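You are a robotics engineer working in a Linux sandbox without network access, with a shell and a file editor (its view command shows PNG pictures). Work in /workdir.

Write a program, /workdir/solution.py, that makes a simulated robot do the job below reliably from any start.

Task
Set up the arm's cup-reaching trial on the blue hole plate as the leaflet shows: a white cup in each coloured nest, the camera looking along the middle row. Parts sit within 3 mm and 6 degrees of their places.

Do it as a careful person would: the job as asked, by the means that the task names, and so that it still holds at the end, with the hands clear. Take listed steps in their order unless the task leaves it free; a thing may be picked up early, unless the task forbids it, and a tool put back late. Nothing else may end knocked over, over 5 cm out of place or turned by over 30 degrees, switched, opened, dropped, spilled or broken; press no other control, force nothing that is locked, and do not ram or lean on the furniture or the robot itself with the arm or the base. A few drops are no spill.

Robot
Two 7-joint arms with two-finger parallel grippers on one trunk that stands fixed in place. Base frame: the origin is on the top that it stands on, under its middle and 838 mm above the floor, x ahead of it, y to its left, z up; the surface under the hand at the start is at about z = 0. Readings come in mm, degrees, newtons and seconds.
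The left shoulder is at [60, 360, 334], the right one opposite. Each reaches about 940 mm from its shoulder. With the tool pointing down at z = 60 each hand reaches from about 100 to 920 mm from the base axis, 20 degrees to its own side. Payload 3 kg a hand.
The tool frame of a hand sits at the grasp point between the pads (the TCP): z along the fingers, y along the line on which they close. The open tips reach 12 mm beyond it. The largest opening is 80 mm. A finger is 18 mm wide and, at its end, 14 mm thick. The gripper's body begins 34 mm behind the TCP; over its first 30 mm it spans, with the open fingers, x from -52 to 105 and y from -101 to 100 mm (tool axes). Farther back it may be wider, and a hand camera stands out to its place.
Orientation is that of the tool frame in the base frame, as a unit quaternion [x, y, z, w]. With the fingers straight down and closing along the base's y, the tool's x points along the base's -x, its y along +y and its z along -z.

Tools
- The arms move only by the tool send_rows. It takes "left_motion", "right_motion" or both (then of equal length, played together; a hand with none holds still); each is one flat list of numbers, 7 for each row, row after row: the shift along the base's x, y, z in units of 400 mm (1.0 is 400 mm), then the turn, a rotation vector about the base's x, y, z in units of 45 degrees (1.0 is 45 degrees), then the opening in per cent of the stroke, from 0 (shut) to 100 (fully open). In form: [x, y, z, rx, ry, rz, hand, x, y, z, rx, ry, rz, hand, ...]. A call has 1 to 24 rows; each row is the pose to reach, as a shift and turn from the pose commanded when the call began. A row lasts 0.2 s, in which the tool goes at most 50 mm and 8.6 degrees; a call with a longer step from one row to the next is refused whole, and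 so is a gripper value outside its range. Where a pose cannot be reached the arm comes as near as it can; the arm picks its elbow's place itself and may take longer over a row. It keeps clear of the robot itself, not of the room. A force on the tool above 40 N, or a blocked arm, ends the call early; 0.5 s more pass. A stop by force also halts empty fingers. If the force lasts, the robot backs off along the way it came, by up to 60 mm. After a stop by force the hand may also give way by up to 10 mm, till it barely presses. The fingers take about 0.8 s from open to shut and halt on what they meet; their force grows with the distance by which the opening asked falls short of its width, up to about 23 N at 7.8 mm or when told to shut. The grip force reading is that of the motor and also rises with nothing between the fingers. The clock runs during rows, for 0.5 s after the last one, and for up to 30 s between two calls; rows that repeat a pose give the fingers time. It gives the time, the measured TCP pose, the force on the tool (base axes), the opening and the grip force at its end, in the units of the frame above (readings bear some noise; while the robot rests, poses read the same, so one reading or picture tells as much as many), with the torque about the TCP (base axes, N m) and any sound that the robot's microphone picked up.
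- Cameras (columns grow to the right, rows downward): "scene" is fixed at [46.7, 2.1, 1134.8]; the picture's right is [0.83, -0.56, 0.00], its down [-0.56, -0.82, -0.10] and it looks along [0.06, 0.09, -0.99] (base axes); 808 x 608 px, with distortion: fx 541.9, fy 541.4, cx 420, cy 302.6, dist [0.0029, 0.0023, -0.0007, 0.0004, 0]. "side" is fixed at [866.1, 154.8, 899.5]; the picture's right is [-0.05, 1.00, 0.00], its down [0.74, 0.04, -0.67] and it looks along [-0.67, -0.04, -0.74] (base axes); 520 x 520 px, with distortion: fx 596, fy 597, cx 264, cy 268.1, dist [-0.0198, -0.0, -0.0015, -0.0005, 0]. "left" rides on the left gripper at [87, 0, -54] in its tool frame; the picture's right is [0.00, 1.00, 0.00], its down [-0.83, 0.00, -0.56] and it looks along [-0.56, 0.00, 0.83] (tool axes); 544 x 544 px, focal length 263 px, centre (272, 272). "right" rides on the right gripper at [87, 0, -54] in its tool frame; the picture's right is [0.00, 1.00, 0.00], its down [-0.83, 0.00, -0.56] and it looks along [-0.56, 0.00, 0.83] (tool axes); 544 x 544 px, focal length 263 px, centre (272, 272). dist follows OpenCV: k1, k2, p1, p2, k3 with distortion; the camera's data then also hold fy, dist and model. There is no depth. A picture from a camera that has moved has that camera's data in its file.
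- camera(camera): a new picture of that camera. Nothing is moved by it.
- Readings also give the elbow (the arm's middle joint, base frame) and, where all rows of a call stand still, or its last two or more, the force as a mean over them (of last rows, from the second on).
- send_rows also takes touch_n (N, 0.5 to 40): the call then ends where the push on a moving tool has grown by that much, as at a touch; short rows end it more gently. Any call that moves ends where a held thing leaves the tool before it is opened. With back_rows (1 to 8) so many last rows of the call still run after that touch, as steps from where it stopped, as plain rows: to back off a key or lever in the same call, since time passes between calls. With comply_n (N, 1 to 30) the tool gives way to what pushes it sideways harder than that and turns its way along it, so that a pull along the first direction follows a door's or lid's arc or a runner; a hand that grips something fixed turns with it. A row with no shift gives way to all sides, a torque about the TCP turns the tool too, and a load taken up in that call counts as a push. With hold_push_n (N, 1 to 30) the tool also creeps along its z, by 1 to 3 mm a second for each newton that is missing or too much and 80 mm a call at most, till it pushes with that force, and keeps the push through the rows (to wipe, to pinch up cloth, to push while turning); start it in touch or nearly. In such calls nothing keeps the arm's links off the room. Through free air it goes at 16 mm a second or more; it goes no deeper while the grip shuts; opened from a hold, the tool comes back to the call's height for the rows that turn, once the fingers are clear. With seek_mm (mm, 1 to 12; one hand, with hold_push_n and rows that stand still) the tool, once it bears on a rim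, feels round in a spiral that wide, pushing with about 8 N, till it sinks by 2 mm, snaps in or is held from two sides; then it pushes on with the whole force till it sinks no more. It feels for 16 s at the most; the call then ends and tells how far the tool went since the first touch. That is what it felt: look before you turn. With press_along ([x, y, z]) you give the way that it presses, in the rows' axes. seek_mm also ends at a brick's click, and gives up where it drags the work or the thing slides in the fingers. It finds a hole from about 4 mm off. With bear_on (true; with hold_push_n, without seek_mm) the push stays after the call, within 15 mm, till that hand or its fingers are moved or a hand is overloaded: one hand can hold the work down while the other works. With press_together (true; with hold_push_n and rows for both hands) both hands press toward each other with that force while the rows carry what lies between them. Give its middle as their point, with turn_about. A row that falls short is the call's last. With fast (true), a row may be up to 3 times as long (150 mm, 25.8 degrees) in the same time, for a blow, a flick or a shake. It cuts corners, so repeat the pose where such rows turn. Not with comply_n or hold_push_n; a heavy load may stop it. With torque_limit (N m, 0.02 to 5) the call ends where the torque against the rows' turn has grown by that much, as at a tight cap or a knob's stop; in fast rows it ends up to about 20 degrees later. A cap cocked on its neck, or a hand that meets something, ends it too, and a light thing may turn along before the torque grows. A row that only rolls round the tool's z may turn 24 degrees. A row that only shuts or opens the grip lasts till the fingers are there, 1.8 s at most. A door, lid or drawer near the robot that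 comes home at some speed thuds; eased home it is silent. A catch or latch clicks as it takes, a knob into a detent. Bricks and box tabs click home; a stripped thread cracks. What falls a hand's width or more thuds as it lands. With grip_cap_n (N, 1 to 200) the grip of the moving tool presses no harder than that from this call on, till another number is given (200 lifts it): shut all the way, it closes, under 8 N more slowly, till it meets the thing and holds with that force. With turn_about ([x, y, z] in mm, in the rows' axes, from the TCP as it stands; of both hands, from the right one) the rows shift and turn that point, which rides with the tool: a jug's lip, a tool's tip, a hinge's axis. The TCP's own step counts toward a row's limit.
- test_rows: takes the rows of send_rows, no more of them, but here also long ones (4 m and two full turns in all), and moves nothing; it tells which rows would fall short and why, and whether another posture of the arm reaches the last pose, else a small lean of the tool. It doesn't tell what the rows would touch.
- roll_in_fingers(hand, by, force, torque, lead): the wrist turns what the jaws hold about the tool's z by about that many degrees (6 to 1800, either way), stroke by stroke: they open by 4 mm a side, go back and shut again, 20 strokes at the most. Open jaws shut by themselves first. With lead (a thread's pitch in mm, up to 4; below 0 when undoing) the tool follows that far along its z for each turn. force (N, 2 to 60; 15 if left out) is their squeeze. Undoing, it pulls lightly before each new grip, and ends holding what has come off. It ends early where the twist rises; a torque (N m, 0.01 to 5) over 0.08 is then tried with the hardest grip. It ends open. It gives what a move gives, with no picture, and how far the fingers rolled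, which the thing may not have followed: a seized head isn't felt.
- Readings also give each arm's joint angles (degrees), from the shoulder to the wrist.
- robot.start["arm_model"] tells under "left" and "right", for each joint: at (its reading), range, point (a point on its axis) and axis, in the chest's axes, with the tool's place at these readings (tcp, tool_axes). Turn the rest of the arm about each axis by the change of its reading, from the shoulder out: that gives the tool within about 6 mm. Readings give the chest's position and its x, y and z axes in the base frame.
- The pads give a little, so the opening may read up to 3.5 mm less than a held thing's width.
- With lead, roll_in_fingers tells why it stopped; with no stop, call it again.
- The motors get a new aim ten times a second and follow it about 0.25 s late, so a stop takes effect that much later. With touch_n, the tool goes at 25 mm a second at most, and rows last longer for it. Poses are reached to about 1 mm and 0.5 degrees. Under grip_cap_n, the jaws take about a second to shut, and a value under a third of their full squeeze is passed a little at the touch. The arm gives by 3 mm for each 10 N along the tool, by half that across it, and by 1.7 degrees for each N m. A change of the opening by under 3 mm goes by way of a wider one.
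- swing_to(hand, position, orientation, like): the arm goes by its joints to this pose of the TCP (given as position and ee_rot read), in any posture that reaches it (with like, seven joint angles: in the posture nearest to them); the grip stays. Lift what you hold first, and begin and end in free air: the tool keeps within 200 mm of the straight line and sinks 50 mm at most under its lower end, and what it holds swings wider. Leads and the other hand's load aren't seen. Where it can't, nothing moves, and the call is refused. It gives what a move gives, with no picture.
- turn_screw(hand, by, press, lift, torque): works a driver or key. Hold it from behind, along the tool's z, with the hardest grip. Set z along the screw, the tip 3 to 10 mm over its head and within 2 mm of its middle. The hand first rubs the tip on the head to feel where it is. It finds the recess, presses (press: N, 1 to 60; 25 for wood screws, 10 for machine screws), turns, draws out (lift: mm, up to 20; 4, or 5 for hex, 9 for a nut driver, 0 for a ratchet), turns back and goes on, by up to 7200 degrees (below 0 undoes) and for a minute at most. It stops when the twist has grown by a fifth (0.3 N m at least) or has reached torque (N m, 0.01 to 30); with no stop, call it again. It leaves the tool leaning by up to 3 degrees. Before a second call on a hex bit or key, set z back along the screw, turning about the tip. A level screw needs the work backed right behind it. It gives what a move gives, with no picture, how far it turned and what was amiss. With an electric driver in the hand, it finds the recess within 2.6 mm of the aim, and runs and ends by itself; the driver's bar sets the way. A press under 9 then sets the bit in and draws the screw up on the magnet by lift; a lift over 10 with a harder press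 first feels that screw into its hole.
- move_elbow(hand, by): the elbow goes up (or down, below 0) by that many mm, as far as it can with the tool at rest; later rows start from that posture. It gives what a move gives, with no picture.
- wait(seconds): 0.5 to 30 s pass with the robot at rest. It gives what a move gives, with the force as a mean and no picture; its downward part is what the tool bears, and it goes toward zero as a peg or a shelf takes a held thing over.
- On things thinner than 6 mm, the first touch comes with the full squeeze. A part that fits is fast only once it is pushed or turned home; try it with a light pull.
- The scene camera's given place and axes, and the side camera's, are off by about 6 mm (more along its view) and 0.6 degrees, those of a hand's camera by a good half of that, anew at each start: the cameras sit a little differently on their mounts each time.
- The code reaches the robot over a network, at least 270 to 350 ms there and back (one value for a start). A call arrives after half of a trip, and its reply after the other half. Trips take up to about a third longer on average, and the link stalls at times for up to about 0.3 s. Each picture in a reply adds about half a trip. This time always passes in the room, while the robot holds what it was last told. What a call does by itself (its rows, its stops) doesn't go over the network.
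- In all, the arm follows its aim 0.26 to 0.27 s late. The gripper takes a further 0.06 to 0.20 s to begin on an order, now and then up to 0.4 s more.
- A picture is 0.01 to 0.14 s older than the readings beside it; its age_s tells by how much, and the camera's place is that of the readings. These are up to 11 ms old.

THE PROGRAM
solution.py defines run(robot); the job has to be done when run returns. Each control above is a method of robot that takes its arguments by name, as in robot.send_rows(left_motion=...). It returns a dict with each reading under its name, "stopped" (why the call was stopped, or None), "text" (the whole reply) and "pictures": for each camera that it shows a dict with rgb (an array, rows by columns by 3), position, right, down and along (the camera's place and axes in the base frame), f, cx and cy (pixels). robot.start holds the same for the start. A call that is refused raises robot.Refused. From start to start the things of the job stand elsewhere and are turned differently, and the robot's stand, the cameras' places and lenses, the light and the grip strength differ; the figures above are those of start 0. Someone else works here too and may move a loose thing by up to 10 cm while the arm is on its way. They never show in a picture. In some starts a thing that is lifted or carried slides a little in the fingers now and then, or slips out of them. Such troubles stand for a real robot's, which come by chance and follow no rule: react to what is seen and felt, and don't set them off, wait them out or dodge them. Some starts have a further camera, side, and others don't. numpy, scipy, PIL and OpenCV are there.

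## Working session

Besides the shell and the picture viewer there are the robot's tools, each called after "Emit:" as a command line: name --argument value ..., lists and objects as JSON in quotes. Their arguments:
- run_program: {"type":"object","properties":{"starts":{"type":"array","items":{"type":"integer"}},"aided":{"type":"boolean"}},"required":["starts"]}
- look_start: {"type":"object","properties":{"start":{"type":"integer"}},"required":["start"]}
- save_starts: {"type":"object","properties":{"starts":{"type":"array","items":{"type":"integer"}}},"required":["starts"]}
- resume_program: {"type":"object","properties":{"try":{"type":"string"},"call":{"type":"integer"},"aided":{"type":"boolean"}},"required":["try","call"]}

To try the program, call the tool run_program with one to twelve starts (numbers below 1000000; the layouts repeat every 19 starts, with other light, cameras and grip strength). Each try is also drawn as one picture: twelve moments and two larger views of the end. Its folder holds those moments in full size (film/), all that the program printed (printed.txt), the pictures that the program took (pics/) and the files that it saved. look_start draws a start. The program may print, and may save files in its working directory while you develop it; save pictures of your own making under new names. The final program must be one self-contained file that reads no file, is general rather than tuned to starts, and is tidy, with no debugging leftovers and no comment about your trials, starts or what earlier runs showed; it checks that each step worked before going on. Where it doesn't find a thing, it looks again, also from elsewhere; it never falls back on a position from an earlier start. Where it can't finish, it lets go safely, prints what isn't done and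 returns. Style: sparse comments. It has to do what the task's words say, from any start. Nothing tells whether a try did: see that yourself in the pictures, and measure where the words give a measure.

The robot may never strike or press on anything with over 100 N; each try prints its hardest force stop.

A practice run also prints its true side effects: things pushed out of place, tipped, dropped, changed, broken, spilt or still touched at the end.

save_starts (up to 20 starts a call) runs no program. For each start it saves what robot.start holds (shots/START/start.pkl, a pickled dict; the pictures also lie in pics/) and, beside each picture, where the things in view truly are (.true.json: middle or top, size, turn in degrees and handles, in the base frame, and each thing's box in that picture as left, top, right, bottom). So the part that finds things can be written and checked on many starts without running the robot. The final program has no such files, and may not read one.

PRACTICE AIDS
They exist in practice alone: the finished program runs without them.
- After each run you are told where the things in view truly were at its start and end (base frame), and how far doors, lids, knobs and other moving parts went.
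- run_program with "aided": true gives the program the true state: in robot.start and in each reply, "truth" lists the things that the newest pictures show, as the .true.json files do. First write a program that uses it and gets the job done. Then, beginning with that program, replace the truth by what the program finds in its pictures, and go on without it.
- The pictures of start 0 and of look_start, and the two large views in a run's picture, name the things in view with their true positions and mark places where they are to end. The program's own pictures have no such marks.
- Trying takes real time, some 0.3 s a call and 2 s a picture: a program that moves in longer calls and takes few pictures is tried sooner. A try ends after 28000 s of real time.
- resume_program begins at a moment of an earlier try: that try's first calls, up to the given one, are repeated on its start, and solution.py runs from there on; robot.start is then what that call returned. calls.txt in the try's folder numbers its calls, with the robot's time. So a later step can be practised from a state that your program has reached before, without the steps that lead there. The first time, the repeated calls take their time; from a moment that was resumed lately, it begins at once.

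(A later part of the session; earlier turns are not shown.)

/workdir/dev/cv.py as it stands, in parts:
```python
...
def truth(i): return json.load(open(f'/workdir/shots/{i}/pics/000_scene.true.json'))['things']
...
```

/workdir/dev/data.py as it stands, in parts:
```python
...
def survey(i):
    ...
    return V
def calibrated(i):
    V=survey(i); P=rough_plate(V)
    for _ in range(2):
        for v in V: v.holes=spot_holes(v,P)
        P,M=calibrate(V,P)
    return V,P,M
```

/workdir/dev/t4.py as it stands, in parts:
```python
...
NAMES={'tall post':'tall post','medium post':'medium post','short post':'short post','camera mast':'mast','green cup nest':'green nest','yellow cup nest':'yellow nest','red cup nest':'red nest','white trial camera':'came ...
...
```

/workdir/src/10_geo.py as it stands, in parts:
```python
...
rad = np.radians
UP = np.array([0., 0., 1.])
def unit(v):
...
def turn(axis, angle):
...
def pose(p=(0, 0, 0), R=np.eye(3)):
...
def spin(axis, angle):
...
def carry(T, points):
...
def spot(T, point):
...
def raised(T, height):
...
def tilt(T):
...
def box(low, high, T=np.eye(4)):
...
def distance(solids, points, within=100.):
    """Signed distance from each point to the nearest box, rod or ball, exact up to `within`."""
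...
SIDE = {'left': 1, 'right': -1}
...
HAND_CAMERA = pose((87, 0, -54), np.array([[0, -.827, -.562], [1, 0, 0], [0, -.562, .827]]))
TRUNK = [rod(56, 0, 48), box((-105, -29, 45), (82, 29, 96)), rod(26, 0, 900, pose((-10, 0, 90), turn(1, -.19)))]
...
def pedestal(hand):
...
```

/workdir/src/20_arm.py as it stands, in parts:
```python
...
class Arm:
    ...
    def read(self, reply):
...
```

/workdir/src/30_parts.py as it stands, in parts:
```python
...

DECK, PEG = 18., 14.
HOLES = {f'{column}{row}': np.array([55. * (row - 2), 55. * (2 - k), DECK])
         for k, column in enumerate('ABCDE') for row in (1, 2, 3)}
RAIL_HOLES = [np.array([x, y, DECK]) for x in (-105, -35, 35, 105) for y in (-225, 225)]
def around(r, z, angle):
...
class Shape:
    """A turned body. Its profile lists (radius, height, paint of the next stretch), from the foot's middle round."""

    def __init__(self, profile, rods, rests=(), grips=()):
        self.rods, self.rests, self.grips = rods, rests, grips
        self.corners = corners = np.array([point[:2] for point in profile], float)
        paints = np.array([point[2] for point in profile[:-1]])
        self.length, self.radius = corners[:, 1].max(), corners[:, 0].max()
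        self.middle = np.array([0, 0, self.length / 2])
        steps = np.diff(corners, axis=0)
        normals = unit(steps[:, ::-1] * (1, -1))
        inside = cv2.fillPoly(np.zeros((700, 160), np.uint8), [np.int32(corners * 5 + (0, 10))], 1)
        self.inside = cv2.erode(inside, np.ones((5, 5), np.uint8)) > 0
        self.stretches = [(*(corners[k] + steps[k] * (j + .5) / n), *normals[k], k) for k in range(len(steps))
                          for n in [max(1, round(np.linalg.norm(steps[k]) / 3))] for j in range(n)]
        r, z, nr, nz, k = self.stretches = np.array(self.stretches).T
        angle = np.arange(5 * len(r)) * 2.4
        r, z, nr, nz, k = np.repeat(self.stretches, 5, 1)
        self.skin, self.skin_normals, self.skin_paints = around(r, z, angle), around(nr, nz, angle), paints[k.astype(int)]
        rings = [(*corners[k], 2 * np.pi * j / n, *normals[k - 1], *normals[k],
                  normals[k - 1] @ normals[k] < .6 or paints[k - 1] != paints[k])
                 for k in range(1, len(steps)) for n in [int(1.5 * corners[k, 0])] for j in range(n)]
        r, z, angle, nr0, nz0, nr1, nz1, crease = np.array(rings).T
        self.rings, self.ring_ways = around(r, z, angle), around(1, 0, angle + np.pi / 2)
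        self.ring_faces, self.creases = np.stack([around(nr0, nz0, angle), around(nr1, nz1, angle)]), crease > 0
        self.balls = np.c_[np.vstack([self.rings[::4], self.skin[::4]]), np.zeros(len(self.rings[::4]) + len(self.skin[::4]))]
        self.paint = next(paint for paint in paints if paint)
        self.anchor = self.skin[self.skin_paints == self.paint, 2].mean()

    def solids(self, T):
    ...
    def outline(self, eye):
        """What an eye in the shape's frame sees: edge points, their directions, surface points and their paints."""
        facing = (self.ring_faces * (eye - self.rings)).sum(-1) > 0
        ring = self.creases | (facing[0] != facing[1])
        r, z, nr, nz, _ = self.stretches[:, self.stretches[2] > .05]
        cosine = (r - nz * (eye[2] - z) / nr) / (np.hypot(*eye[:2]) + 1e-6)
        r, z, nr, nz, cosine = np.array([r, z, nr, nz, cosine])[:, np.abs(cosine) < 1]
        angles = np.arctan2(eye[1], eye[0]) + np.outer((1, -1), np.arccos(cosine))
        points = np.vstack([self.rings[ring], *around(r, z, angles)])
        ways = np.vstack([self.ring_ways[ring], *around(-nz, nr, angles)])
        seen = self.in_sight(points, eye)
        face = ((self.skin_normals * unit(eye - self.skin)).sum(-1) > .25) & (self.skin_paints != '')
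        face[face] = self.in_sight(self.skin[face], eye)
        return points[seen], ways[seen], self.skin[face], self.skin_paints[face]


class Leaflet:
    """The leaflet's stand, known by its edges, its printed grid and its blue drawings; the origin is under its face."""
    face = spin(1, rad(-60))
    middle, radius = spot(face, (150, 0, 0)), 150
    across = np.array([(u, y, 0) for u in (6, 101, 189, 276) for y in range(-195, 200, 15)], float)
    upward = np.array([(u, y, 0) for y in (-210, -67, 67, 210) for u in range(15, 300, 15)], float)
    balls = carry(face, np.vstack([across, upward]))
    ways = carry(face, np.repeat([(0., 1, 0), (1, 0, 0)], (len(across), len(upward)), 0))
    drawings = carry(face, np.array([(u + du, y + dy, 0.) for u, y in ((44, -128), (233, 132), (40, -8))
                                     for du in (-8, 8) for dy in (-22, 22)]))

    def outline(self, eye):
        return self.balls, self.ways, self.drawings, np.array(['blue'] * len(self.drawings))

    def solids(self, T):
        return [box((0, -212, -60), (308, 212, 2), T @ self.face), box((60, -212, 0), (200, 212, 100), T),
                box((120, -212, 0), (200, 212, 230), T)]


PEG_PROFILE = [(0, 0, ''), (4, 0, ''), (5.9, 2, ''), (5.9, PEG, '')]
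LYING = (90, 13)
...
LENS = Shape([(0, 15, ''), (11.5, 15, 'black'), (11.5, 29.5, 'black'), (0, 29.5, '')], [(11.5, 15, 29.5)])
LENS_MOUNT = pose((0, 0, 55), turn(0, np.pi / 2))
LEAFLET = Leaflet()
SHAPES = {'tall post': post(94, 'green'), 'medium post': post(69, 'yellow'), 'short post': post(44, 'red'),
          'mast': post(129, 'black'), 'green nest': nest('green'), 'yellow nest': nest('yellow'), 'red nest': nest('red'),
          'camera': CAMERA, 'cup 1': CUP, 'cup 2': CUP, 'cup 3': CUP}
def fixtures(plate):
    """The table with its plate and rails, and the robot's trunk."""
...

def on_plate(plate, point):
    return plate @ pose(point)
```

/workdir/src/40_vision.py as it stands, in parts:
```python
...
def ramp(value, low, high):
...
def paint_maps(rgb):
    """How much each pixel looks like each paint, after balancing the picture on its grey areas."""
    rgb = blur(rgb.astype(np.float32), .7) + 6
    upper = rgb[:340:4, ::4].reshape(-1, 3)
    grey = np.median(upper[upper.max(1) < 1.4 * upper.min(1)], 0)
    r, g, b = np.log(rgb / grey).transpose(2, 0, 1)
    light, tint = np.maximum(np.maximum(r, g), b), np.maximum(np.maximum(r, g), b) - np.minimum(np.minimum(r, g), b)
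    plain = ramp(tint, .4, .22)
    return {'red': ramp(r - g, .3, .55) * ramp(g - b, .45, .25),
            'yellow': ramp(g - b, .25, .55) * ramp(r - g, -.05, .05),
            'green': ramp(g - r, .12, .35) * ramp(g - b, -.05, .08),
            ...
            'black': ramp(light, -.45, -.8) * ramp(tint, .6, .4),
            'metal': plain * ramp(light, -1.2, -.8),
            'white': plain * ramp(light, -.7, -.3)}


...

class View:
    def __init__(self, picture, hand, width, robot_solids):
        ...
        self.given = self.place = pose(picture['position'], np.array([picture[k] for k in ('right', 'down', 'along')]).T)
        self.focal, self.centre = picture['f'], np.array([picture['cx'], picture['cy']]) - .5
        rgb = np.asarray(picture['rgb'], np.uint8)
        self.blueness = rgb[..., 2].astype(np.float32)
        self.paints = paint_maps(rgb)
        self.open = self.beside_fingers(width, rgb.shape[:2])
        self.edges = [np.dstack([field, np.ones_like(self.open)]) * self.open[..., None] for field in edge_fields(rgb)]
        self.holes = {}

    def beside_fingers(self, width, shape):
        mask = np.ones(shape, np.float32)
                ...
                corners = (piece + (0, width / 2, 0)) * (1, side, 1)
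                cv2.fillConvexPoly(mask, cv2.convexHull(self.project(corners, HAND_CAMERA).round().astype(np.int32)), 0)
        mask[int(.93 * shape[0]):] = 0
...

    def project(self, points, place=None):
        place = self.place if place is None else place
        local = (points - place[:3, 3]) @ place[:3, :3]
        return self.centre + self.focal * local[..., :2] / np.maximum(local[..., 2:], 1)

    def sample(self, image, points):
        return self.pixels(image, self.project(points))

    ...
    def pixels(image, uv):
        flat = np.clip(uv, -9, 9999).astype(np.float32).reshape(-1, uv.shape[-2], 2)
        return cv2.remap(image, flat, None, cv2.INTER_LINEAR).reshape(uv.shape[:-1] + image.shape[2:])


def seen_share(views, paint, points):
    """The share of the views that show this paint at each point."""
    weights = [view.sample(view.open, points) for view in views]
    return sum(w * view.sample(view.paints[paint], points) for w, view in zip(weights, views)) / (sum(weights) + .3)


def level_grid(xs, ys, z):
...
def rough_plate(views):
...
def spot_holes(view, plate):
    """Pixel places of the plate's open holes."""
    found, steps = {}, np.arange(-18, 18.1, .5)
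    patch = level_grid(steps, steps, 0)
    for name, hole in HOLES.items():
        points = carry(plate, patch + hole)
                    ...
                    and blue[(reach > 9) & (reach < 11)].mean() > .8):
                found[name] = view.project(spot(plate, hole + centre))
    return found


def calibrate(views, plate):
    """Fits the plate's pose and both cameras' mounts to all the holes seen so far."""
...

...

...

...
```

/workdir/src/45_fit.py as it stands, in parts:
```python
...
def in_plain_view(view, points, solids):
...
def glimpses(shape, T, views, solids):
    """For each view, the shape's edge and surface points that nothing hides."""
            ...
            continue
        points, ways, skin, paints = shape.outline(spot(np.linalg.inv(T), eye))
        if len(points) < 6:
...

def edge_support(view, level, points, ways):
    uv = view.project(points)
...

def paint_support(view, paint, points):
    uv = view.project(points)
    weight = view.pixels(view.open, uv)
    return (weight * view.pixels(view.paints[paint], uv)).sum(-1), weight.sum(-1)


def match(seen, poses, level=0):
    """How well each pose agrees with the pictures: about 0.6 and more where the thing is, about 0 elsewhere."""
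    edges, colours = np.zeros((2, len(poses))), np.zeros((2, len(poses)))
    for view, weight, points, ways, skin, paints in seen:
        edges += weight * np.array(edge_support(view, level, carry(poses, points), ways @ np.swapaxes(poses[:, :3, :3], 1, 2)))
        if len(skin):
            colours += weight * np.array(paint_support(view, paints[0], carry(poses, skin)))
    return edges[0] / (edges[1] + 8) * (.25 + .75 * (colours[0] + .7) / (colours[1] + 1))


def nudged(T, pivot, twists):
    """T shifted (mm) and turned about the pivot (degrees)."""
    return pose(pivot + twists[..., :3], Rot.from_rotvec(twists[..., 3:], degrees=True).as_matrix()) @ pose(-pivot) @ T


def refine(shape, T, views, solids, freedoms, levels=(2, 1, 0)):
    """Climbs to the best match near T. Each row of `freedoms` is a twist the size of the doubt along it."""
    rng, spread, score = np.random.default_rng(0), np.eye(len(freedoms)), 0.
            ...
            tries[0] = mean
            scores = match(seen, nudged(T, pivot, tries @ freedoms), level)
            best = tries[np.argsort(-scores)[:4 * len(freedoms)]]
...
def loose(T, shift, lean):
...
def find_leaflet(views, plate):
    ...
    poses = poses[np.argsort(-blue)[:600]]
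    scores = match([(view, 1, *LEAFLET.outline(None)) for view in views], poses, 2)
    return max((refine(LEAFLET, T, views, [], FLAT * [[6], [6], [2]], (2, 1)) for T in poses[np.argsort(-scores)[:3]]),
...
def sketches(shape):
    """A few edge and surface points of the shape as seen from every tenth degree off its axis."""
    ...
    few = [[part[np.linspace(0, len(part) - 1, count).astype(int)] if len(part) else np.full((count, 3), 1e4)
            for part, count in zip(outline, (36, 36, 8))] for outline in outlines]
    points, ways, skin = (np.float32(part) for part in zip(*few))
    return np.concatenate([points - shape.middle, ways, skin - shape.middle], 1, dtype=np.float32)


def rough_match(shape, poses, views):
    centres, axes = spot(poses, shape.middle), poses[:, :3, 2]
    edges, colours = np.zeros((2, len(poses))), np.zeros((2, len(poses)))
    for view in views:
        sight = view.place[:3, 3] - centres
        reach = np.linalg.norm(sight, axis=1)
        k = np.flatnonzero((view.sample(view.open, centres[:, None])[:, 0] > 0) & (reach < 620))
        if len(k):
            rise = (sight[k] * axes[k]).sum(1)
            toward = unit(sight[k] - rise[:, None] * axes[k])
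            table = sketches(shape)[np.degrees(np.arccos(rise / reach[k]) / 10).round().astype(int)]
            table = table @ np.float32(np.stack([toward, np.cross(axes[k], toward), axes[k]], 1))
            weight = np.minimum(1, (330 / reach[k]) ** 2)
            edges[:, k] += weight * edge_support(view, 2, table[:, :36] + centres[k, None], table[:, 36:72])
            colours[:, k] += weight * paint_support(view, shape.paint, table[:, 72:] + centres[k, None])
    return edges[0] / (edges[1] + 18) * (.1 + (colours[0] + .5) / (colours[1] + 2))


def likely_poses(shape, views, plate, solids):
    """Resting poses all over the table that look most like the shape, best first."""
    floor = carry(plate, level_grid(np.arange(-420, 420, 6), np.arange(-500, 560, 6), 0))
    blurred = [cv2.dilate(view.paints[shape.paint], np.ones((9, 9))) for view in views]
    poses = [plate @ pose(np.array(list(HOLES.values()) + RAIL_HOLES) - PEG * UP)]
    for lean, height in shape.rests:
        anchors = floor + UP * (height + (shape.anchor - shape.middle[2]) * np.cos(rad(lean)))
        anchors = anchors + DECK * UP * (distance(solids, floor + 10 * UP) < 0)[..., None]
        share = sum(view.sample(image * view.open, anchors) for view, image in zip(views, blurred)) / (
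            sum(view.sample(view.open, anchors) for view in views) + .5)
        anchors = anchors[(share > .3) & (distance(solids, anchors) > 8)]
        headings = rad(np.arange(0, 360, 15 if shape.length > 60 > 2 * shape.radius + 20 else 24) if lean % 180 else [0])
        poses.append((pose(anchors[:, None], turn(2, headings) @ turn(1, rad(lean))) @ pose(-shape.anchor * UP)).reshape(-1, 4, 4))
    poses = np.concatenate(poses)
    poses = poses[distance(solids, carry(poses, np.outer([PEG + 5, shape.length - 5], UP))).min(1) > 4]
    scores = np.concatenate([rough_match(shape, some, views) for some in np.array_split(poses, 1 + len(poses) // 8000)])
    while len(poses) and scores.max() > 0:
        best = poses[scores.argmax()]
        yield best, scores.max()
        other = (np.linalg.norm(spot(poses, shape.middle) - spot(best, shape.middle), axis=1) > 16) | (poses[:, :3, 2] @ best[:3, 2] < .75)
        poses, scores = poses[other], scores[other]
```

```bash
cd /workdir; python - <<'E'
s=open('/workdir/src/30_parts.py').read()
s=s.replace('''        self.skin, self.skin_normals, self.skin_paints = around(r, z, angle), around(nr, nz, angle), paints[k.astype(int)]
''','''        self.skin, self.skin_normals, self.coats = around(r, z, angle), around(nr, nz, angle), coats[k.astype(int)]
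''')
s=s.replace('''Its profile lists (radius, height, paint of the next stretch), from the foot's middle round."""''','''Its profile lists (radius, height, coat of the next stretch), from the foot's middle round."""''')
s=s.replace('''    def __init__(self, profile, rods, rests=(), grips=()):
        self.rods, self.rests, self.grips = rods, rests, grips''','''    def __init__(self, paint, profile, rods, rests=(), anchor=None):
        self.paint, self.rods, self.rests = paint, rods, rests''')
s=s.replace("paints = np.array([point[2] for point in profile[:-1]])","coats = np.array([point[2] for point in profile[:-1]])")
s=s.replace("< .6 or paints[k - 1] != paints[k])","< .6 or coats[k - 1] * coats[k] < 0)")
s=s.replace('''        self.paint = next(paint for paint in paints if paint)
        self.anchor = self.skin[self.skin_paints == self.paint, 2].mean()
''','''        self.anchor = anchor or self.middle[2]
''')
s=s.replace('''        face = ((self.skin_normals * unit(eye - self.skin)).sum(-1) > .25) & (self.skin_paints != '')
''','''        face = ((self.skin_normals * unit(eye - self.skin)).sum(-1) > .25) & (self.coats != ANY)
''')
s=s.replace("self.skin[face], self.skin_paints[face]","self.skin[face & (self.coats == PAINTED)], self.skin[face & (self.coats == BARE)]")
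s=s.replace("edge points, their directions, surface points and their paints.","edge points, their directions, painted points and bare points.")
s=s.replace("DECK, PEG = 18., 14.\n","DECK, PEG = 18., 14.\nPAINTED, ANY, BARE = 1, 0, -1\n")
s=s.replace("return self.balls, self.ways, self.drawings, np.array(['blue'] * len(self.drawings))","return self.balls, self.ways, self.drawings, self.drawings[:0]")
s=s.replace("middle, radius = spot(face, (150, 0, 0)), 150","paint, middle, radius = 'blue', spot(face, (150, 0, 0)), 150")
a=s.index("PEG_PROFILE = "); b=s.index("LENS_MOUNT")
s=s[:a]+'''PEG_PROFILE = [(0, 0, ANY), (4, 0, ANY), (5.9, 2, ANY), (5.9, PEG, ANY)]


def coated(coat, *corners):
    return [(r, z, coat) for r, z in corners]


def post(length, paint):
    banded = paint != 'black'
    body = (coated(BARE, (13, PEG)) + coated(PAINTED, (13, 16.3)) + coated(BARE, (13, 26), (13, length)) if banded
            else coated(PAINTED, (13, PEG), (13, length)))
    return Shape(paint, PEG_PROFILE + body + coated(ANY, (6.5, length), (6.5, length - 16), (0, length - 16)),
                 [(6, 0, PEG), (13, PEG, length)], [(0, length / 2), (90, 13), (180, length / 2)], 21 if banded else None)


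def nest(paint):
    return Shape(paint, PEG_PROFILE + coated(PAINTED, (26, PEG), (26, 29), (23, 29), (22.3, 20), (0, 20)),
                 [(6, 0, PEG), (26, PEG, 29)], [(0, 14.5), (34, 14.5), (90, 26), (180, 14.5)], 21)


CUP = Shape('white', coated(PAINTED, (0, 0), (19, 0), (26.3, 50)) + coated(ANY, (23.9, 50), (17, 3), (0, 3)),
            [(22, 0, 18), (24.5, 18, 34), (26.5, 34, 50)], [(0, 25), (81, 22.5), (180, 25)])
CAMERA = Shape('white', PEG_PROFILE + coated(PAINTED, (21, PEG), (22.8, 15.5), (22.8, 29.5), (15, 32), (15, 36), (20.2, 44),
                                             (20.2, 63), (18.5, 67), (11, 74.5), (6, 76.5), (0, 77)),
               [(6, 0, PEG), (22.8, PEG, 30), (20.2, 30, 70), (13, 70, 77)], [(0, 38.5), (59, 29), (78, 24), (93, 21)], 55)
LENS = Shape('black', coated(ANY, (0, 15)) + coated(PAINTED, (11.5, 15), (11.5, 29.5), (0, 29.5)), [(11.5, 15, 29.5)])
BLOB = Shape('white', coated(PAINTED, *[(22 * np.sin(a), 22 - 22 * np.cos(a)) for a in np.linspace(0, np.pi, 9)]), [])
'''+s[b:]
open('/workdir/src/30_parts.py','w').write(s)

s=open('/workdir/src/45_fit.py').read()
a=s.index("        points, ways, skin, paints = shape.outline"); b=s.index("def edge_support")
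s=s[:a]+'''        points, ways, painted, bare = shape.outline(spot(np.linalg.inv(T), eye))
        if len(points) > 5:
            seen = np.split(in_plain_view(view, carry(T, np.vstack([points, painted, bare])), solids),
                            np.cumsum([len(points), len(painted)]))
            if seen[0].sum() > 5:
                out.append((view, min(1, (330 / reach) ** 2), points[seen[0]], ways[seen[0]], painted[seen[1]], bare[seen[2]]))
    return out


'''+s[b:]
a=s.index("def paint_support"); b=s.index("def nudged")
s=s[:a]+'''def paint_support(view, paint, points):
    if not points.size:
        return np.zeros((2, len(points)))
    return view.sample(view.paints[paint], points).sum(-1), view.sample(view.open, points).sum(-1)


def verdict(tally):
    """How well a pose agrees with the pictures: 0.4 and more where the thing is, 0.2 and less elsewhere."""
    edges, edge_count, painted, painted_count, stained, bare_count = tally
    colour = (painted + .7) / (painted_count + 1) - stained / (bare_count + 1)
    return edges / (edge_count + 12) * (.2 + .8 * np.clip(colour, 0, 1))


def match(shape, seen, poses, level=0):
    tally = np.zeros((6, len(poses)))
    for view, weight, points, ways, painted, bare in seen:
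        tally += weight * np.array([*edge_support(view, level, carry(poses, points), ways @ np.swapaxes(poses[:, :3, :3], 1, 2)),
                                    *paint_support(view, shape.paint, carry(poses, painted)),
                                    *paint_support(view, shape.paint, carry(poses, bare))])
    return verdict(tally)


'''+s[b:]
s=s.replace("match(seen, nudged","match(shape, seen, nudged").replace("match([(view, 1,","match(LEAFLET, [(view, 1,")
s=s.replace("zip(outline, (36, 36, 8))","zip(outline, (36, 36, 6, 6))")
s=s.replace('''    points, ways, skin = (np.float32(part) for part in zip(*few))
    return np.concatenate([points - shape.middle, ways, skin - shape.middle], 1, dtype=np.float32)''','''    points, ways, painted, bare = (np.array(part) for part in zip(*few))
    return np.concatenate([ways, points - shape.middle, painted - shape.middle, bare - shape.middle], 1, dtype=np.float32)''')
a=s.index("def rough_match")
s=s[:a]+'''def rough_match(shape, poses, views):
    centres, axes, tally = np.float32(spot(poses, shape.middle)), poses[:, :3, 2], np.zeros((6, len(poses)))
    for view in views:
        sight = view.place[:3, 3] - centres
        reach = np.linalg.norm(sight, axis=1)
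        within = np.flatnonzero((view.sample(view.open, centres[:, None])[:, 0] > 0) & (reach < 620))
        for k in np.array_split(within, 1 + len(within) // 3000) if len(within) else []:
            rise = (sight[k] * axes[k]).sum(1)
            toward = unit(sight[k] - rise[:, None] * axes[k])
            table = sketches(shape)[np.degrees(np.arccos(rise / (reach[k] + 1e-3)) / 10).round().astype(int)]
            table = table @ np.float32(np.stack([toward, np.cross(axes[k], toward), axes[k]], 1))
            points, painted, bare = np.split(table[:, 36:] + centres[k, None], (36, 42), 1)
            tally[:, k] += np.minimum(1, (330 / reach[k]) ** 2) * [
                *edge_support(view, 2, points, table[:, :36]), *paint_support(view, shape.paint, painted),
                *paint_support(view, shape.paint, bare)]
    return verdict(tally)


def likely_poses(shape, views, plate, solids):
    """Resting poses all over the table that look most like the shape, best first."""
    floor = carry(plate, level_grid(np.arange(-360, 400, 6), np.arange(-480, 500, 6), 0))
    floor = floor + DECK * UP * (distance(solids, floor + 10 * UP) < 0)[..., None]
    tinges = [cv2.dilate(view.paints[shape.paint], np.ones((9, 9))) for view in views]
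    poses = [plate @ pose(np.array(list(HOLES.values()) + RAIL_HOLES) - PEG * UP)]
    for lean, height in shape.rests:
        anchors = floor + UP * (height + (shape.anchor - shape.middle[2]) * np.cos(rad(lean)))
        share = sum(view.sample(tinge, anchors) for view, tinge in zip(views, tinges)) / (
            sum(view.sample(view.open, anchors) for view in views) + .5)
        anchors = anchors[(share > .25) & (distance(solids, anchors) > 8)]
        if len(anchors) > 400 and lean % 180:
            anchors = anchors[np.argsort(-rough_match(BLOB, pose(anchors - BLOB.middle), views))[:400]] if shape.paint == 'white' else anchors
        headings = rad(np.arange(0, 360, 15) if lean % 180 else [0])
        poses.append((pose(anchors[:, None], turn(2, headings) @ turn(1, rad(lean))) @ pose(-shape.anchor * UP)).reshape(-1, 4, 4))
    poses = np.concatenate(poses)
    poses = poses[distance(solids, carry(poses, np.outer([PEG + 5, shape.length - 5], UP))).min(1) > 3]
    scores = rough_match(shape, poses, views)
    while len(poses) and scores.max() > 0:
        best = poses[scores.argmax()]
        yield best, scores.max()
        other = (np.linalg.norm(spot(poses, shape.middle) - spot(best, shape.middle), axis=1) > 16) | (poses[:, :3, 2] @ best[:3, 2] < .75)
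        poses, scores = poses[other], scores[other]
'''
open('/workdir/src/45_fit.py','w').write(s)
s=open('/workdir/src/40_vision.py').read()
s=s.replace('''        place = self.place if place is None else place
        local = (points - place[:3, 3]) @ place[:3, :3]
        return self.centre + self.focal * local[..., :2] / np.maximum(local[..., 2:], 1)''','''        place = (self.place if place is None else place).astype(points.dtype)
        x, y, z = place[:3, :3].T @ (points.reshape(-1, 3).T - place[:3, 3:])
        scale = self.focal / np.maximum(z, 1)
        return np.stack([self.centre[0] + x * scale, self.centre[1] + y * scale], -1).reshape(points.shape[:-1] + (2,))''')
s=s.replace("self.focal, self.centre = picture['f'], np.array([picture['cx'], picture['cy']]) - .5","self.focal, self.centre = float(picture['f']), (float(picture['cx']) - .5, float(picture['cy']) - .5)")
s=s.replace('''        self.paints = paint_maps(rgb)
        self.open = self.beside_fingers(width, rgb.shape[:2])
''','''        self.open = self.beside_fingers(width, rgb.shape[:2])
        self.paints = {paint: image * self.open for paint, image in paint_maps(rgb).items()}
''')
s=s.replace('''    weights = [view.sample(view.open, points) for view in views]
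    return sum(w * view.sample(view.paints[paint], points) for w, view in zip(weights, views)) / (sum(weights) + .3)''','''    return (sum(view.sample(view.paints[paint], points) for view in views)
            / (sum(view.sample(view.open, points) for view in views) + .3))''')
s=s.replace("            'metal': plain * ramp(light, -1.2, -.8),\n","")
open('/workdir/src/40_vision.py','w').write(s)
E
cat > dev/t6.py <<'E'
from t4 import *
for i in map(int,sys.argv[1:]):
    V,P,M=calibrated(i); t0=time.time(); L,s=find_leaflet(V,P); t=[t for t in truth(i) if t['name']=='leaflet'][0]
    print('START',i,'leaflet',round(s,2),(spot(L,(100,0,0))-t['centre'])[:2],round(np.degrees(np.arctan2(L[1,0],L[0,0]))-90-t['yaw'],1),round(time.time()-t0,1))
    solids=fixtures(P)+LEAFLET.solids(L)+pedestal('left')+pedestal('right')
    for name in ('green nest','yellow nest','red nest','mast','tall post','medium post','short post','cup 1','camera'):
        sh=SHAPES[name]; n=3 if sh is CUP else 1
        tr=[t for t in truth(i) if NAMES.get(t['name'])==name]; t0=time.time(); C=list(itertools.islice(likely_poses(sh,V,P,solids),3+n)); t1=time.time()-t0; out=''; F=[]
        for T,s0 in C:
            T,s=refine(sh,T,V,solids,loose(T,4,8)); e=min(np.linalg.norm(spot(T,sh.middle)-t['centre'])+abs(np.degrees(tilt(T))-t['tilt'])/3 for t in tr)
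            out+=f' {s0:.2f}>{s:.2f}'+('*' if e<6 else f'({e:.0f})'); F.append((s,T))
        for s,T in sorted(F,key=lambda f:-f[0]):
            if n and distance(solids,spot(T,sh.middle))>3: solids=solids+sh.solids(T); n-=1
        print(' ',name.ljust(12),f'{t1:.1f}s',out,flush=True)
E
export OMP_NUM_THREADS=1 OPENBLAS_NUM_THREADS=1; (python dev/t6.py 0 9 > /tmp/a.txt &  python dev/t6.py 7 15 > /tmp/b.txt; wait); cat /tmp/a.txt /tmp/b.txt
```

```text
START 0 leaflet 0.63 [0.46 0.25] -0.2 1.9
  green nest   0.4s  0.77>0.59* 0.31>0.45(17) 0.29>0.58* 0.28>0.45(14)
  yellow nest  1.3s  0.77>0.56* 0.47>0.39(10) 0.41>0.41(12) 0.38>0.54*
  red nest     0.5s  0.93>0.66* 0.50>0.60(8) 0.44>0.58(11) 0.43>0.66*
START 7 leaflet 0.59 [ 1.14 -0.35] 0.2 1.7
  green nest   0.5s  0.66>0.63* 0.42>0.38(11) 0.37>0.63* 0.33>0.62*
  yellow nest  1.2s  0.89>0.65* 0.44>0.65* 0.41>0.28(37) 0.40>0.65*
  red nest     0.5s  1.15>0.70* 0.55>0.65(8) 0.52>0.65(9) 0.49>0.65(10)Traceback (most recent call last):
  File "/workdir/dev/t6.py", line 8, in <module>
    tr=[t for t in truth(i) if NAMES.get(t['name'])==name]; t0=time.time(); C=list(itertools.islice(likely_poses(sh,V,P,solids),3+n)); t1=time.time()-t0; out=''; F=[]
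                                                                              ~~~~^^^^^^^^^^^^^^^^^^^^^^^^^^^^^^^^^^^^^^^^^^^^^^^^^^^
  File "/workdir/src/45_fit.py", line 146, in likely_poses
    scores = rough_match(shape, poses, views)
  File "/workdir/src/45_fit.py", line 116, in rough_match
    within = np.flatnonzero((view.sample(view.open, centres[:, None])[:, 0] > 0) & (reach < 620))
                             ~~~~~~~~~~~^^^^^^^^^^^^^^^^^^^^^^^^^^^^^
  File "/workdir/src/40_vision.py", line 71, in sample
    return self.pixels(image, self.project(points))
           ~~~~~~~~~~~^^^^^^^^^^^^^^^^^^^^^^^^^^^^^
  File "/workdir/src/40_vision.py", line 76, in pixels
    return cv2.remap(image, flat, None, cv2.INTER_LINEAR).reshape(uv.shape[:-1] + image.shape[2:])
           ~~~~~~~~~^^^^^^^^^^^^^^^^^^^^^^^^^^^^^^^^^^^^^
cv2.error: OpenCV(4.12.0) /io/opencv/modules/imgproc/src/imgwarp.cpp:1713: error: (-215:Assertion failed) dst.cols < SHRT_MAX && dst.rows < SHRT_MAX && src.cols < SHRT_MAX && src.rows < SHRT_MAX in function 'remap'

Traceback (most recent call last):
  File "/workdir/dev/t6.py", line 8, in <module>
    tr=[t for t in truth(i) if NAMES.get(t['name'])==name]; t0=time.time(); C=list(itertools.islice(likely_poses(sh,V,P,solids),3+n)); t1=time.time()-t0; out=''; F=[]
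                                                                              ~~~~^^^^^^^^^^^^^^^^^^^^^^^^^^^^^^^^^^^^^^^^^^^^^^^^^^^
  File "/workdir/src/45_fit.py", line 146, in likely_poses
    scores = rough_match(shape, poses, views)
  File "/workdir/src/45_fit.py", line 116, in rough_match
    within = np.flatnonzero((view.sample(view.open, centres[:, None])[:, 0] > 0) & (reach < 620))
                             ~~~~~~~~~~~^^^^^^^^^^^^^^^^^^^^^^^^^^^^^
  File "/workdir/src/40_vision.py", line 71, in sample
    return self.pixels(image, self.project(points))
           ~~~~~~~~~~~^^^^^^^^^^^^^^^^^^^^^^^^^^^^^
  File "/workdir/src/40_vision.py", line 76, in pixels
    return cv2.remap(image, flat, None, cv2.INTER_LINEAR).reshape(uv.shape[:-1] + image.shape[2:])
           ~~~~~~~~~^^^^^^^^^^^^^^^^^^^^^^^^^^^^^^^^^^^^^
cv2.error: OpenCV(4.12.0) /io/opencv/modules/imgproc/src/imgwarp.cpp:1713: error: (-215:Assertion failed) dst.cols < SHRT_MAX && dst.rows < SHRT_MAX && src.cols < SHRT_MAX && src.rows < SHRT_MAX in function 'remap'
```

```bash
cd /workdir; python - <<'E'
s=open('/workdir/src/40_vision.py').read()
a=s.index("        flat = np.clip(uv"); b=s.index("def seen_share")
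s=s[:a]+'''        count = uv.size // 2
        flat = np.zeros((count // 512 + 1, 512, 2), np.float32)
        flat.reshape(-1, 2)[:count] = np.clip(uv.reshape(-1, 2), -9, 9999)
        values = cv2.remap(image, flat, None, cv2.INTER_LINEAR).reshape((-1,) + image.shape[2:])
        return values[:count].reshape(uv.shape[:-1] + image.shape[2:])


'''+s[b:]
open('/workdir/src/40_vision.py','w').write(s)
E
export OMP_NUM_THREADS=1 OPENBLAS_NUM_THREADS=1; (python dev/t6.py 0 9 > /tmp/a.txt &  python dev/t6.py 7 15 > /tmp/b.txt; wait); cat /tmp/a.txt /tmp/b.txt | grep -v nest
```

```text
START 0 leaflet 0.63 [0.46 0.25] -0.2 1.9
  mast         1.1s  0.61>0.70* 0.47>0.66(73) 0.23>0.70* 0.20>0.06(697)
  tall post    0.2s  0.20>0.39* 0.13>0.10(84) 0.08>0.08(72) 0.07>0.25(195)
  medium post  0.4s  0.37>0.36* 0.10>0.14(27) 0.07>0.02(91) 0.07>0.03(90)
  short post   0.2s  0.30>0.48* 0.19>0.25(61) 0.05>0.05(275) 0.05>0.07(71)
  cup 1        1.5s  0.75>0.53* 0.72>0.52* 0.59>0.44* 0.38>0.22(65) 0.37>0.24(47) 0.36>0.25(126)
  camera       2.2s  0.56>0.56* 0.34>0.13(291) 0.34>0.22(464) 0.32>0.24(388)
START 9 leaflet 0.63 [1.81 2.39] 0.4 1.5
  mast         1.0s  0.63>0.73* 0.51>0.70(73) 0.27>0.73* 0.26>0.71*
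  tall post    0.1s  0.23>0.46* 0.06>0.05(80) 0.06>0.06(513) 0.06>0.04(76)
  medium post  0.4s  0.24>0.49* 0.09>0.17(296) 0.07>0.03(281) 0.06>0.03(259)
  short post   0.2s  0.28>0.49* 0.18>0.25(60) 0.06>0.11(300) 0.05>0.05(263)
  cup 1        1.5s  0.78>0.59* 0.68>0.48* 0.56>0.44* 0.38>0.35(635) 0.36>0.19(31) 0.36>0.40(642)
  camera       2.2s  0.45>0.57* 0.41>0.25(341) 0.35>0.27(326) 0.35>0.21(345)
START 7 leaflet 0.59 [ 1.14 -0.35] 0.2 1.9
  mast         1.1s  0.62>0.74* 0.49>0.69(73) 0.28>0.73* 0.26>0.73*
  tall post    0.2s  0.22>0.51* 0.12>0.12(299) 0.11>0.05(284) 0.10>0.09(262)
  medium post  0.4s  0.22>0.53* 0.08>0.03(178) 0.08>0.04(199) 0.07>0.04(159)
  short post   0.2s  0.25>0.52* 0.17>0.24(60) 0.06>0.09(561) 0.05>0.26(60)
  cup 1        1.5s  0.77>0.55* 0.75>0.50* 0.52>0.37* 0.40>0.21(65) 0.39>0.27(379) 0.37>0.34(426)
  camera       2.1s  0.53>0.29(47) 0.39>0.21(30) 0.38>0.25(501) 0.36>0.49*
START 15 leaflet 0.6 [2.91 0.91] 0.0 1.5
  mast         0.8s  0.66>0.71* 0.55>0.67(73) 0.31>0.69* 0.26>0.70*
  tall post    0.1s  0.36>0.47* 0.06>0.06(326) 0.05>0.05(421) 0.05>0.08(337)
  medium post  0.5s  0.25>0.44* 0.07>0.13(500) 0.07>0.03(202) 0.07>0.04(218)
  short post   0.2s  0.17>0.39* 0.14>0.23(60) 0.05>0.04(47) 0.05>0.09(290)
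  cup 1        1.4s  0.75>0.50* 0.72>0.51* 0.50>0.39* 0.40>0.26(34) 0.39>0.29(68) 0.38>0.33(383)
  camera       2.2s  0.45>0.26(563) 0.41>0.28(572) 0.38>0.19(590) 0.37>0.42*
```

```bash
cd /workdir
cat > src/50_world.py <<'E'


# ---------------------------------------------------------------- what is known of the table

SURE, DOUBTFUL = .44, .3


def part_solids(name, T):
    return SHAPES[name].solids(T) + (LENS.solids(T @ LENS_MOUNT) if name == 'camera' else [])


def part_balls(name):
    if name != 'camera':
        return SHAPES[name].balls
    return np.vstack([CAMERA.balls, np.c_[carry(LENS_MOUNT, LENS.balls[:, :3]), LENS.balls[:, 3]]])


def aligned(T, axis):
    """T turned the short way, so that its z lies along the axis."""
    return pose(T[:3, 3], Rot.align_vectors([axis], [T[:3, 2]])[0].as_matrix() @ T[:3, :3])


def fit_lens(T, views, solids, headings=np.arange(0, 360, 15)):
    """Turns the trial camera about its axis to where its lens is seen."""
    solids = solids + CAMERA.solids(T)
    lenses = T @ spin(2, rad(headings)) @ LENS_MOUNT
    lens = max(lenses, key=lambda L: match(LENS, glimpses(LENS, L, views, solids), L[None], 2)[0])
    seen = glimpses(LENS, lens, views, solids)
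    lenses = lens @ np.linalg.inv(LENS_MOUNT) @ spin(2, rad(np.arange(-12, 12.1, .5))) @ LENS_MOUNT
    scores = match(LENS, seen, lenses, 1) + match(LENS, seen, lenses)
    return lenses[scores.argmax()] @ np.linalg.inv(LENS_MOUNT), scores.max() / 2


class World:
    def __init__(self):
        self.plate = self.leaflet = None
        self.mounts = {hand: np.eye(4) for hand in SIDE}
        self.parts, self.views, self.sightings = {}, [], []

    def missing(self):
        return [name for name in SHAPES if name not in self.parts]

    def solids(self, *without):
        """Everything in the way of an arm. What has not been found yet is given ample room."""
        if self.plate is None:
            return TRUNK + walls(pose((210, 60, 0)), 470) + [box((-900, -900, -200), (1100, 900, 268))]
        stand = LEAFLET.solids(self.leaflet) if self.leaflet is not None else [box((130, -400, 0), (500, 400, 268), self.plate)]
        return fixtures(self.plate) + walls(self.plate) + stand + [
            solid for name, T in self.parts.items() if name not in without for solid in part_solids(name, T)]

    def hiding(self, *without):
        stand = LEAFLET.solids(self.leaflet) if self.leaflet is not None else []
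        return fixtures(self.plate) + pedestal('left') + pedestal('right') + stand + [
            solid for name, T in self.parts.items() if name not in without for solid in part_solids(name, T)]

    def add(self, view):
        view.place = view.given @ self.mounts[view.hand]
        self.views = self.views[-11:] + [view]
        if self.plate is not None:
            self.calibrate([view])

    def calibrate(self, views):
        for view in views:
            holes = spot_holes(view, self.plate)
            if len(holes) > 2:
                self.sightings.append((view.hand, view.given, view.optics, holes))
        self.plate, self.mounts = fit_mounts(self.sightings, self.plate)
        for view in self.views:
            view.place = view.given @ self.mounts[view.hand]

    def find_furniture(self):
        if self.plate is None:
            self.plate = rough_plate(self.views)
            for _ in range(2 if self.plate is not None else 0):
                self.sightings = []
                self.calibrate(self.views)
            if len(self.sightings) < 3:
                self.plate = None
        if self.plate is not None and self.leaflet is None:
            T, score = find_leaflet(self.views, self.plate)
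            self.leaflet = T if score > DOUBTFUL else None

    def fit(self, name, T, views, solids):
        """The best pose near T and its score; a pose that floats or sinks into something scores less."""
        shape = SHAPES[name]
        T, score = refine(shape, T, views, solids, loose(T, 4, 8))
        if tilt(T) < rad(8):
            T = aligned(T @ pose(shape.middle), UP) @ pose(-shape.middle)
            floors = self.plate[2, 3] + np.array([0, DECK - PEG, DECK] if shape is not CUP else [0, DECK]) - T[2, 3]
            drop = floors[np.abs(floors).argmin()]
            T, score = refine(shape, raised(T, drop * (abs(drop) < 4)), views, solids, FLAT[:2], (1, 0))
            score += .03
        if name == 'camera':
            T, lens_score = fit_lens(T, views, solids)
            score += .4 * (min(lens_score, .5) - .35)
        balls = part_balls(name)[:, :3]
        room = distance(solids, carry(T, balls[balls[:, 2] >= PEG] if tilt(T) < .1 and T[2, 3] > 2 and shape is not CUP else balls)).min()
        return T, score - min(.03 * max(abs(room) - 2, 0), .2)

    def search(self, views, least):
        """Looks for the missing parts all over the table."""
        for name in self.missing():
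            solids, best = self.hiding(), (None, least)
            for k, (T, _) in enumerate(itertools.islice(likely_poses(SHAPES[name], views, self.plate, solids), 12)):
                if k > 1 and best[1] > SURE:
                    break
                best = max(best, self.fit(name, T, views, solids), key=lambda fit: fit[1])
            if best[0] is not None:
                self.parts[name] = best[0]
                print(name, best[1])
E
python - <<'E'
s=open('/workdir/src/40_vision.py').read()
a=s.index("def calibrate(")
s=s[:a]+'''def fit_mounts(sightings, plate):
    """Fits the plate's pose and both cameras' mounts to all the holes seen so far."""
    def unpack(x):
        mounts = {hand: pose(m[:3], Rot.from_rotvec(m[3:] / 600).as_matrix()) for hand, m in zip(SIDE, x[4:].reshape(2, 6))}
        return pose((*(plate[:2, 3] + x[:2]), x[2]), turn(2, x[3] / 200) @ plate[:3, :3]), mounts

    def misses(x):
        T, mounts = unpack(x)
        out = [(project(carry(T, holes[:, :3]), given @ mounts[hand], optics) - holes[:, 3:]).ravel()
               for hand, given, optics, holes in sightings]
        return np.concatenate(out + [x[2:3], .01 * x[:4], .08 * x[4:]])

    return unpack(least_squares(misses, np.zeros(16), loss='soft_l1', f_scale=.3).x)
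'''
a=s.index("    def project(self"); b=s.index("    def sample(")
s=s[:a]+'''    def project(self, points):
        return project(points, self.place, self.optics)

'''+s[b:]
s=s.replace("class View:",'''def project(points, place, optics):
    (focal, cx, cy), place = optics, place.astype(points.dtype)
    x, y, z = place[:3, :3].T @ (points.reshape(-1, 3).T - place[:3, 3:])
    scale = focal / np.maximum(z, 1)
    return np.stack([cx + x * scale, cy + y * scale], -1).reshape(points.shape[:-1] + (2,))


class View:''')
s=s.replace("self.focal, self.centre = float(picture['f']), (float(picture['cx']) - .5, float(picture['cy']) - .5)","self.optics = float(picture['f']), float(picture['cx']) - .5, float(picture['cy']) - .5")
s=s.replace("self.project(corners, HAND_CAMERA)","project(corners, HAND_CAMERA, self.optics)").replace("        self.holes = {}\n","")
s=s.replace('''    """Pixel places of the plate's open holes."""
    found, steps = {}, np''','''    """The plate's open holes, each as its place on the plate and its pixel."""
    found, steps = [], np''').replace("for name, hole in HOLES.items():","for hole in HOLES.values():")
s=s.replace('''found[name] = view.project(spot(plate, hole + centre))
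    return found''','''found.append([*hole, *view.project(spot(plate, hole + centre))])
    return np.array(found)''')
open('/workdir/src/40_vision.py','w').write(s)
s=open('/workdir/src/30_parts.py').read()
a=s.index("def on_plate")
s=s[:a]+'''def walls(plate, ahead=385):
    """The cell's frame behind the leaflet and the bounds to either side."""
    return [box((ahead, -900, 0), (900, 900, 1500), plate), box((-900, -1200, 0), (900, -745, 1500), plate),
            box((-900, 730, 0), (900, 1200, 1500), plate), box((345, 220, 0), (900, 430, 60), plate)]
'''
open('/workdir/src/30_parts.py','w').write(s)
s=open('/workdir/dev/data.py').read()
a=s.index("def calibrated")
s=s[:a]+'''def world(i):
    W=World()
    for v in survey(i): W.add(v)
    W.find_furniture(); return W
def calibrated(i):
    W=world(i); return W.views,W.plate,W.mounts
'''
open('/workdir/dev/data.py','w').write(s)
E
cat > dev/t7.py <<'E'
from t4 import *
import io,contextlib
for i in map(int,sys.argv[1:]):
    t0=time.time(); W=world(i); o=io.StringIO()
    with contextlib.redirect_stdout(o): W.search(W.views,DOUBTFUL)
    sc={l.rsplit(' ',1)[0]:float(l.split()[-1]) for l in o.getvalue().splitlines()}
    out=f'{i:2d} {time.time()-t0:3.0f}s'
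    for n,sh in SHAPES.items():
        if n not in W.parts: out+=f' | {n} MISSING'; continue
        T=W.parts[n]; c=spot(T,sh.middle+((0,-3.3,0) if n=='camera' else 0)); t=min((t for t in truth(i) if SHAPES.get(NAMES.get(t['name'])) is sh),key=lambda t:np.linalg.norm(c-t['centre']))
        e=np.linalg.norm(c-t['centre']); dt=np.degrees(tilt(T))-t['tilt']
        out+=f' |{n[0]+n[-1]} {sc[n]:.2f} {e:.1f}'+(f'/{dt:.0f}d' if abs(dt)>1.5 else '')
        if n=='camera': out+=f" t{t['tilt']} y{(np.degrees(np.arctan2(T[1,0],T[0,0]))-t['yaw']+180)%360-180:.1f}"
    print(out,flush=True)
    pickle.dump((W.plate,W.leaflet,W.parts),open(f'/workdir/dev/w{i}.pkl','wb'))
E
export OMP_NUM_THREADS=1 OPENBLAS_NUM_THREADS=1; (python dev/t7.py 0 1 2 3 4 5 6 7 8 > /tmp/a.txt &  python dev/t7.py 9 10 11 12 13 14 15 16 17 > /tmp/b.txt; wait); cat /tmp/a.txt /tmp/b.txt
```

```text
 0  33s |tt 0.42 0.7 |mt 0.36 0.7 |st 0.51 0.2 |mt 0.72 0.6 |gt 0.60 0.7 |yt 0.59 0.1 |rt 0.67 1.3 |ca 0.53 0.6 t0 y1.0 |c1 0.55 0.4 |c2 0.51 0.3 |c3 0.47 0.6
 1  31s |tt 0.68 0.8 |mt 0.49 1.0 |st 0.32 0.1 |mt 0.69 0.7 |gt 0.63 1.4 |yt 0.57 3.5/21d |rt 0.69 0.7 |ca 0.45 0.9 t0 y0.0 |c1 0.64 1.8 |c2 0.60 1.0 |c3 0.53 1.2
 2  38s |tt 0.42 0.8 |mt 0.37 0.7 |st 0.37 0.6 |mt 0.68 0.6 |gt 0.65 0.6 |yt 0.60 1.5/3d |rt 0.70 0.9 |ca 0.42 5.5 t0 y-130.0 |c1 0.58 1.6 |c2 0.54 1.2 |c3 0.39 3.8
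 3  38s |tt 0.42 0.5 |mt 0.39 1.0 |st 0.51 0.1 |mt 0.73 0.5 |gt 0.61 1.2/3d |yt 0.56 1.5 |rt 0.69 0.7 | camera MISSING |c1 0.55 0.7 |c2 0.53 0.9 |c3 0.52 1.1
 4  32s |tt 0.40 1.0 |mt 0.37 0.8 |st 0.53 0.8 |mt 0.73 0.9 |gt 0.59 0.9/2d |yt 0.67 1.1 |rt 0.64 1.0/2d |ca 0.53 0.6 t0 y0.5 |c1 0.52 1.0 |c2 0.46 0.9 |c3 0.46 0.6
 5  35s |tt 0.43 0.3 |mt 0.48 0.7 |st 0.47 0.6 |mt 0.70 0.8 |gt 0.65 0.9 |yt 0.64 1.0 |rt 0.66 0.7 |ca 0.31 310.3/12d t0 y42.6 |c1 0.65 1.1 |c2 0.58 0.9 |c3 0.41 174.8/91d
 6  32s |tt 0.51 0.2 |mt 0.40 0.5 |st 0.43 0.4 |mt 0.75 0.5 |gt 0.65 0.7 |yt 0.68 0.5 |rt 0.69 0.8 |ca 0.55 0.7 t0 y-0.1 |c1 0.55 0.3 |c2 0.51 0.6 |c3 0.42 0.7
 7  32s |tt 0.46 0.7 |mt 0.56 0.6 |st 0.55 0.4 |mt 0.77 0.8 |gt 0.63 0.7 |yt 0.67 0.5 |rt 0.71 0.5 | camera MISSING |c1 0.55 0.7 |c2 0.49 1.1 |c3 0.40 0.6
 8  35s |tt 0.46 0.2 |mt 0.48 0.7 |st 0.50 0.2 |mt 0.75 0.6 |gt 0.60 0.2 |yt 0.70 1.0 |rt 0.61 0.4/3d | camera MISSING |c1 0.54 0.7 |c2 0.51 0.7 |c3 0.49 3.0
 9  33s |tt 0.49 0.5 |mt 0.52 0.7 |st 0.51 0.2 |mt 0.76 0.7 |gt 0.66 0.8 |yt 0.60 1.4 |rt 0.70 0.6 |ca 0.44 6.4/2d t59 y-169.2 |c1 0.58 0.9 |c2 0.51 0.3 |c3 0.47 0.4
10  28s |tt 0.44 0.3 |mt 0.56 0.5 |st 0.36 0.4 |mt 0.72 0.7 |gt 0.64 1.0 |yt 0.63 0.8 |rt 0.63 1.0 |ca 0.57 0.6 t0 y0.5 |c1 0.60 1.2 |c2 0.62 1.2 |c3 0.54 1.1
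11  27s |tt 0.51 0.6 |mt 0.58 0.6 |st 0.56 0.7 |mt 0.76 0.5 |gt 0.68 0.8 |yt 0.64 1.3 |rt 0.72 0.7 | camera MISSING |c1 0.58 0.7 |c2 0.55 0.7 |c3 0.49 0.6
12  31s |tt 0.51 1.2 |mt 0.40 1.1 |st 0.35 1.2 |mt 0.73 1.1 |gt 0.61 0.6/2d |yt 0.65 0.8 |rt 0.69 0.9 |ca 0.52 1.0 t0 y-0.0 |c1 0.58 4.1 |c2 0.44 5.1/11d |c3 0.44 0.6
13  29s |tt 0.45 0.8 |mt 0.41 0.6 |st 0.49 0.6 |mt 0.72 0.8 |gt 0.68 0.9 |yt 0.65 0.6 |rt 0.63 0.8/2d |ca 0.45 0.5 t0 y0.5 |c1 0.65 0.7 |c2 0.53 1.0 |c3 0.47 1.3
14  25s |tt 0.62 0.7 |mt 0.54 0.8 |st 0.54 0.3 |mt 0.74 0.7 |gt 0.67 0.6 |yt 0.65 1.3 |rt 0.69 0.6 |ca 0.48 1.3 t0 y-1.0 |c1 0.56 1.1 |c2 0.53 0.9 |c3 0.47 211.2/93d
15  37s |tt 0.50 0.8 |mt 0.46 0.5 |st 0.38 0.6 |mt 0.74 0.8 |gt 0.65 0.6 |yt 0.65 0.4 |rt 0.70 0.9 | camera MISSING |c1 0.53 0.3 |c2 0.52 0.7 |c3 0.42 0.6
16  32s |tt 0.44 0.7 |mt 0.52 0.9 |st 0.51 0.2 |mt 0.67 0.7 |gt 0.61 1.2/16d |yt 0.61 0.8 |rt 0.69 1.1 | camera MISSING |c1 0.59 1.1 |c2 0.47 260.0/92d |c3 0.44 0.9
17  35s |tt 0.44 0.8 |mt 0.32 0.9 |st 0.42 0.1 |mt 0.71 0.9 |gt 0.61 0.7 |yt 0.65 0.6 |rt 0.68 0.7 | camera MISSING |c1 0.62 1.2 |c2 0.50 0.5 |c3 0.45 1.0
```

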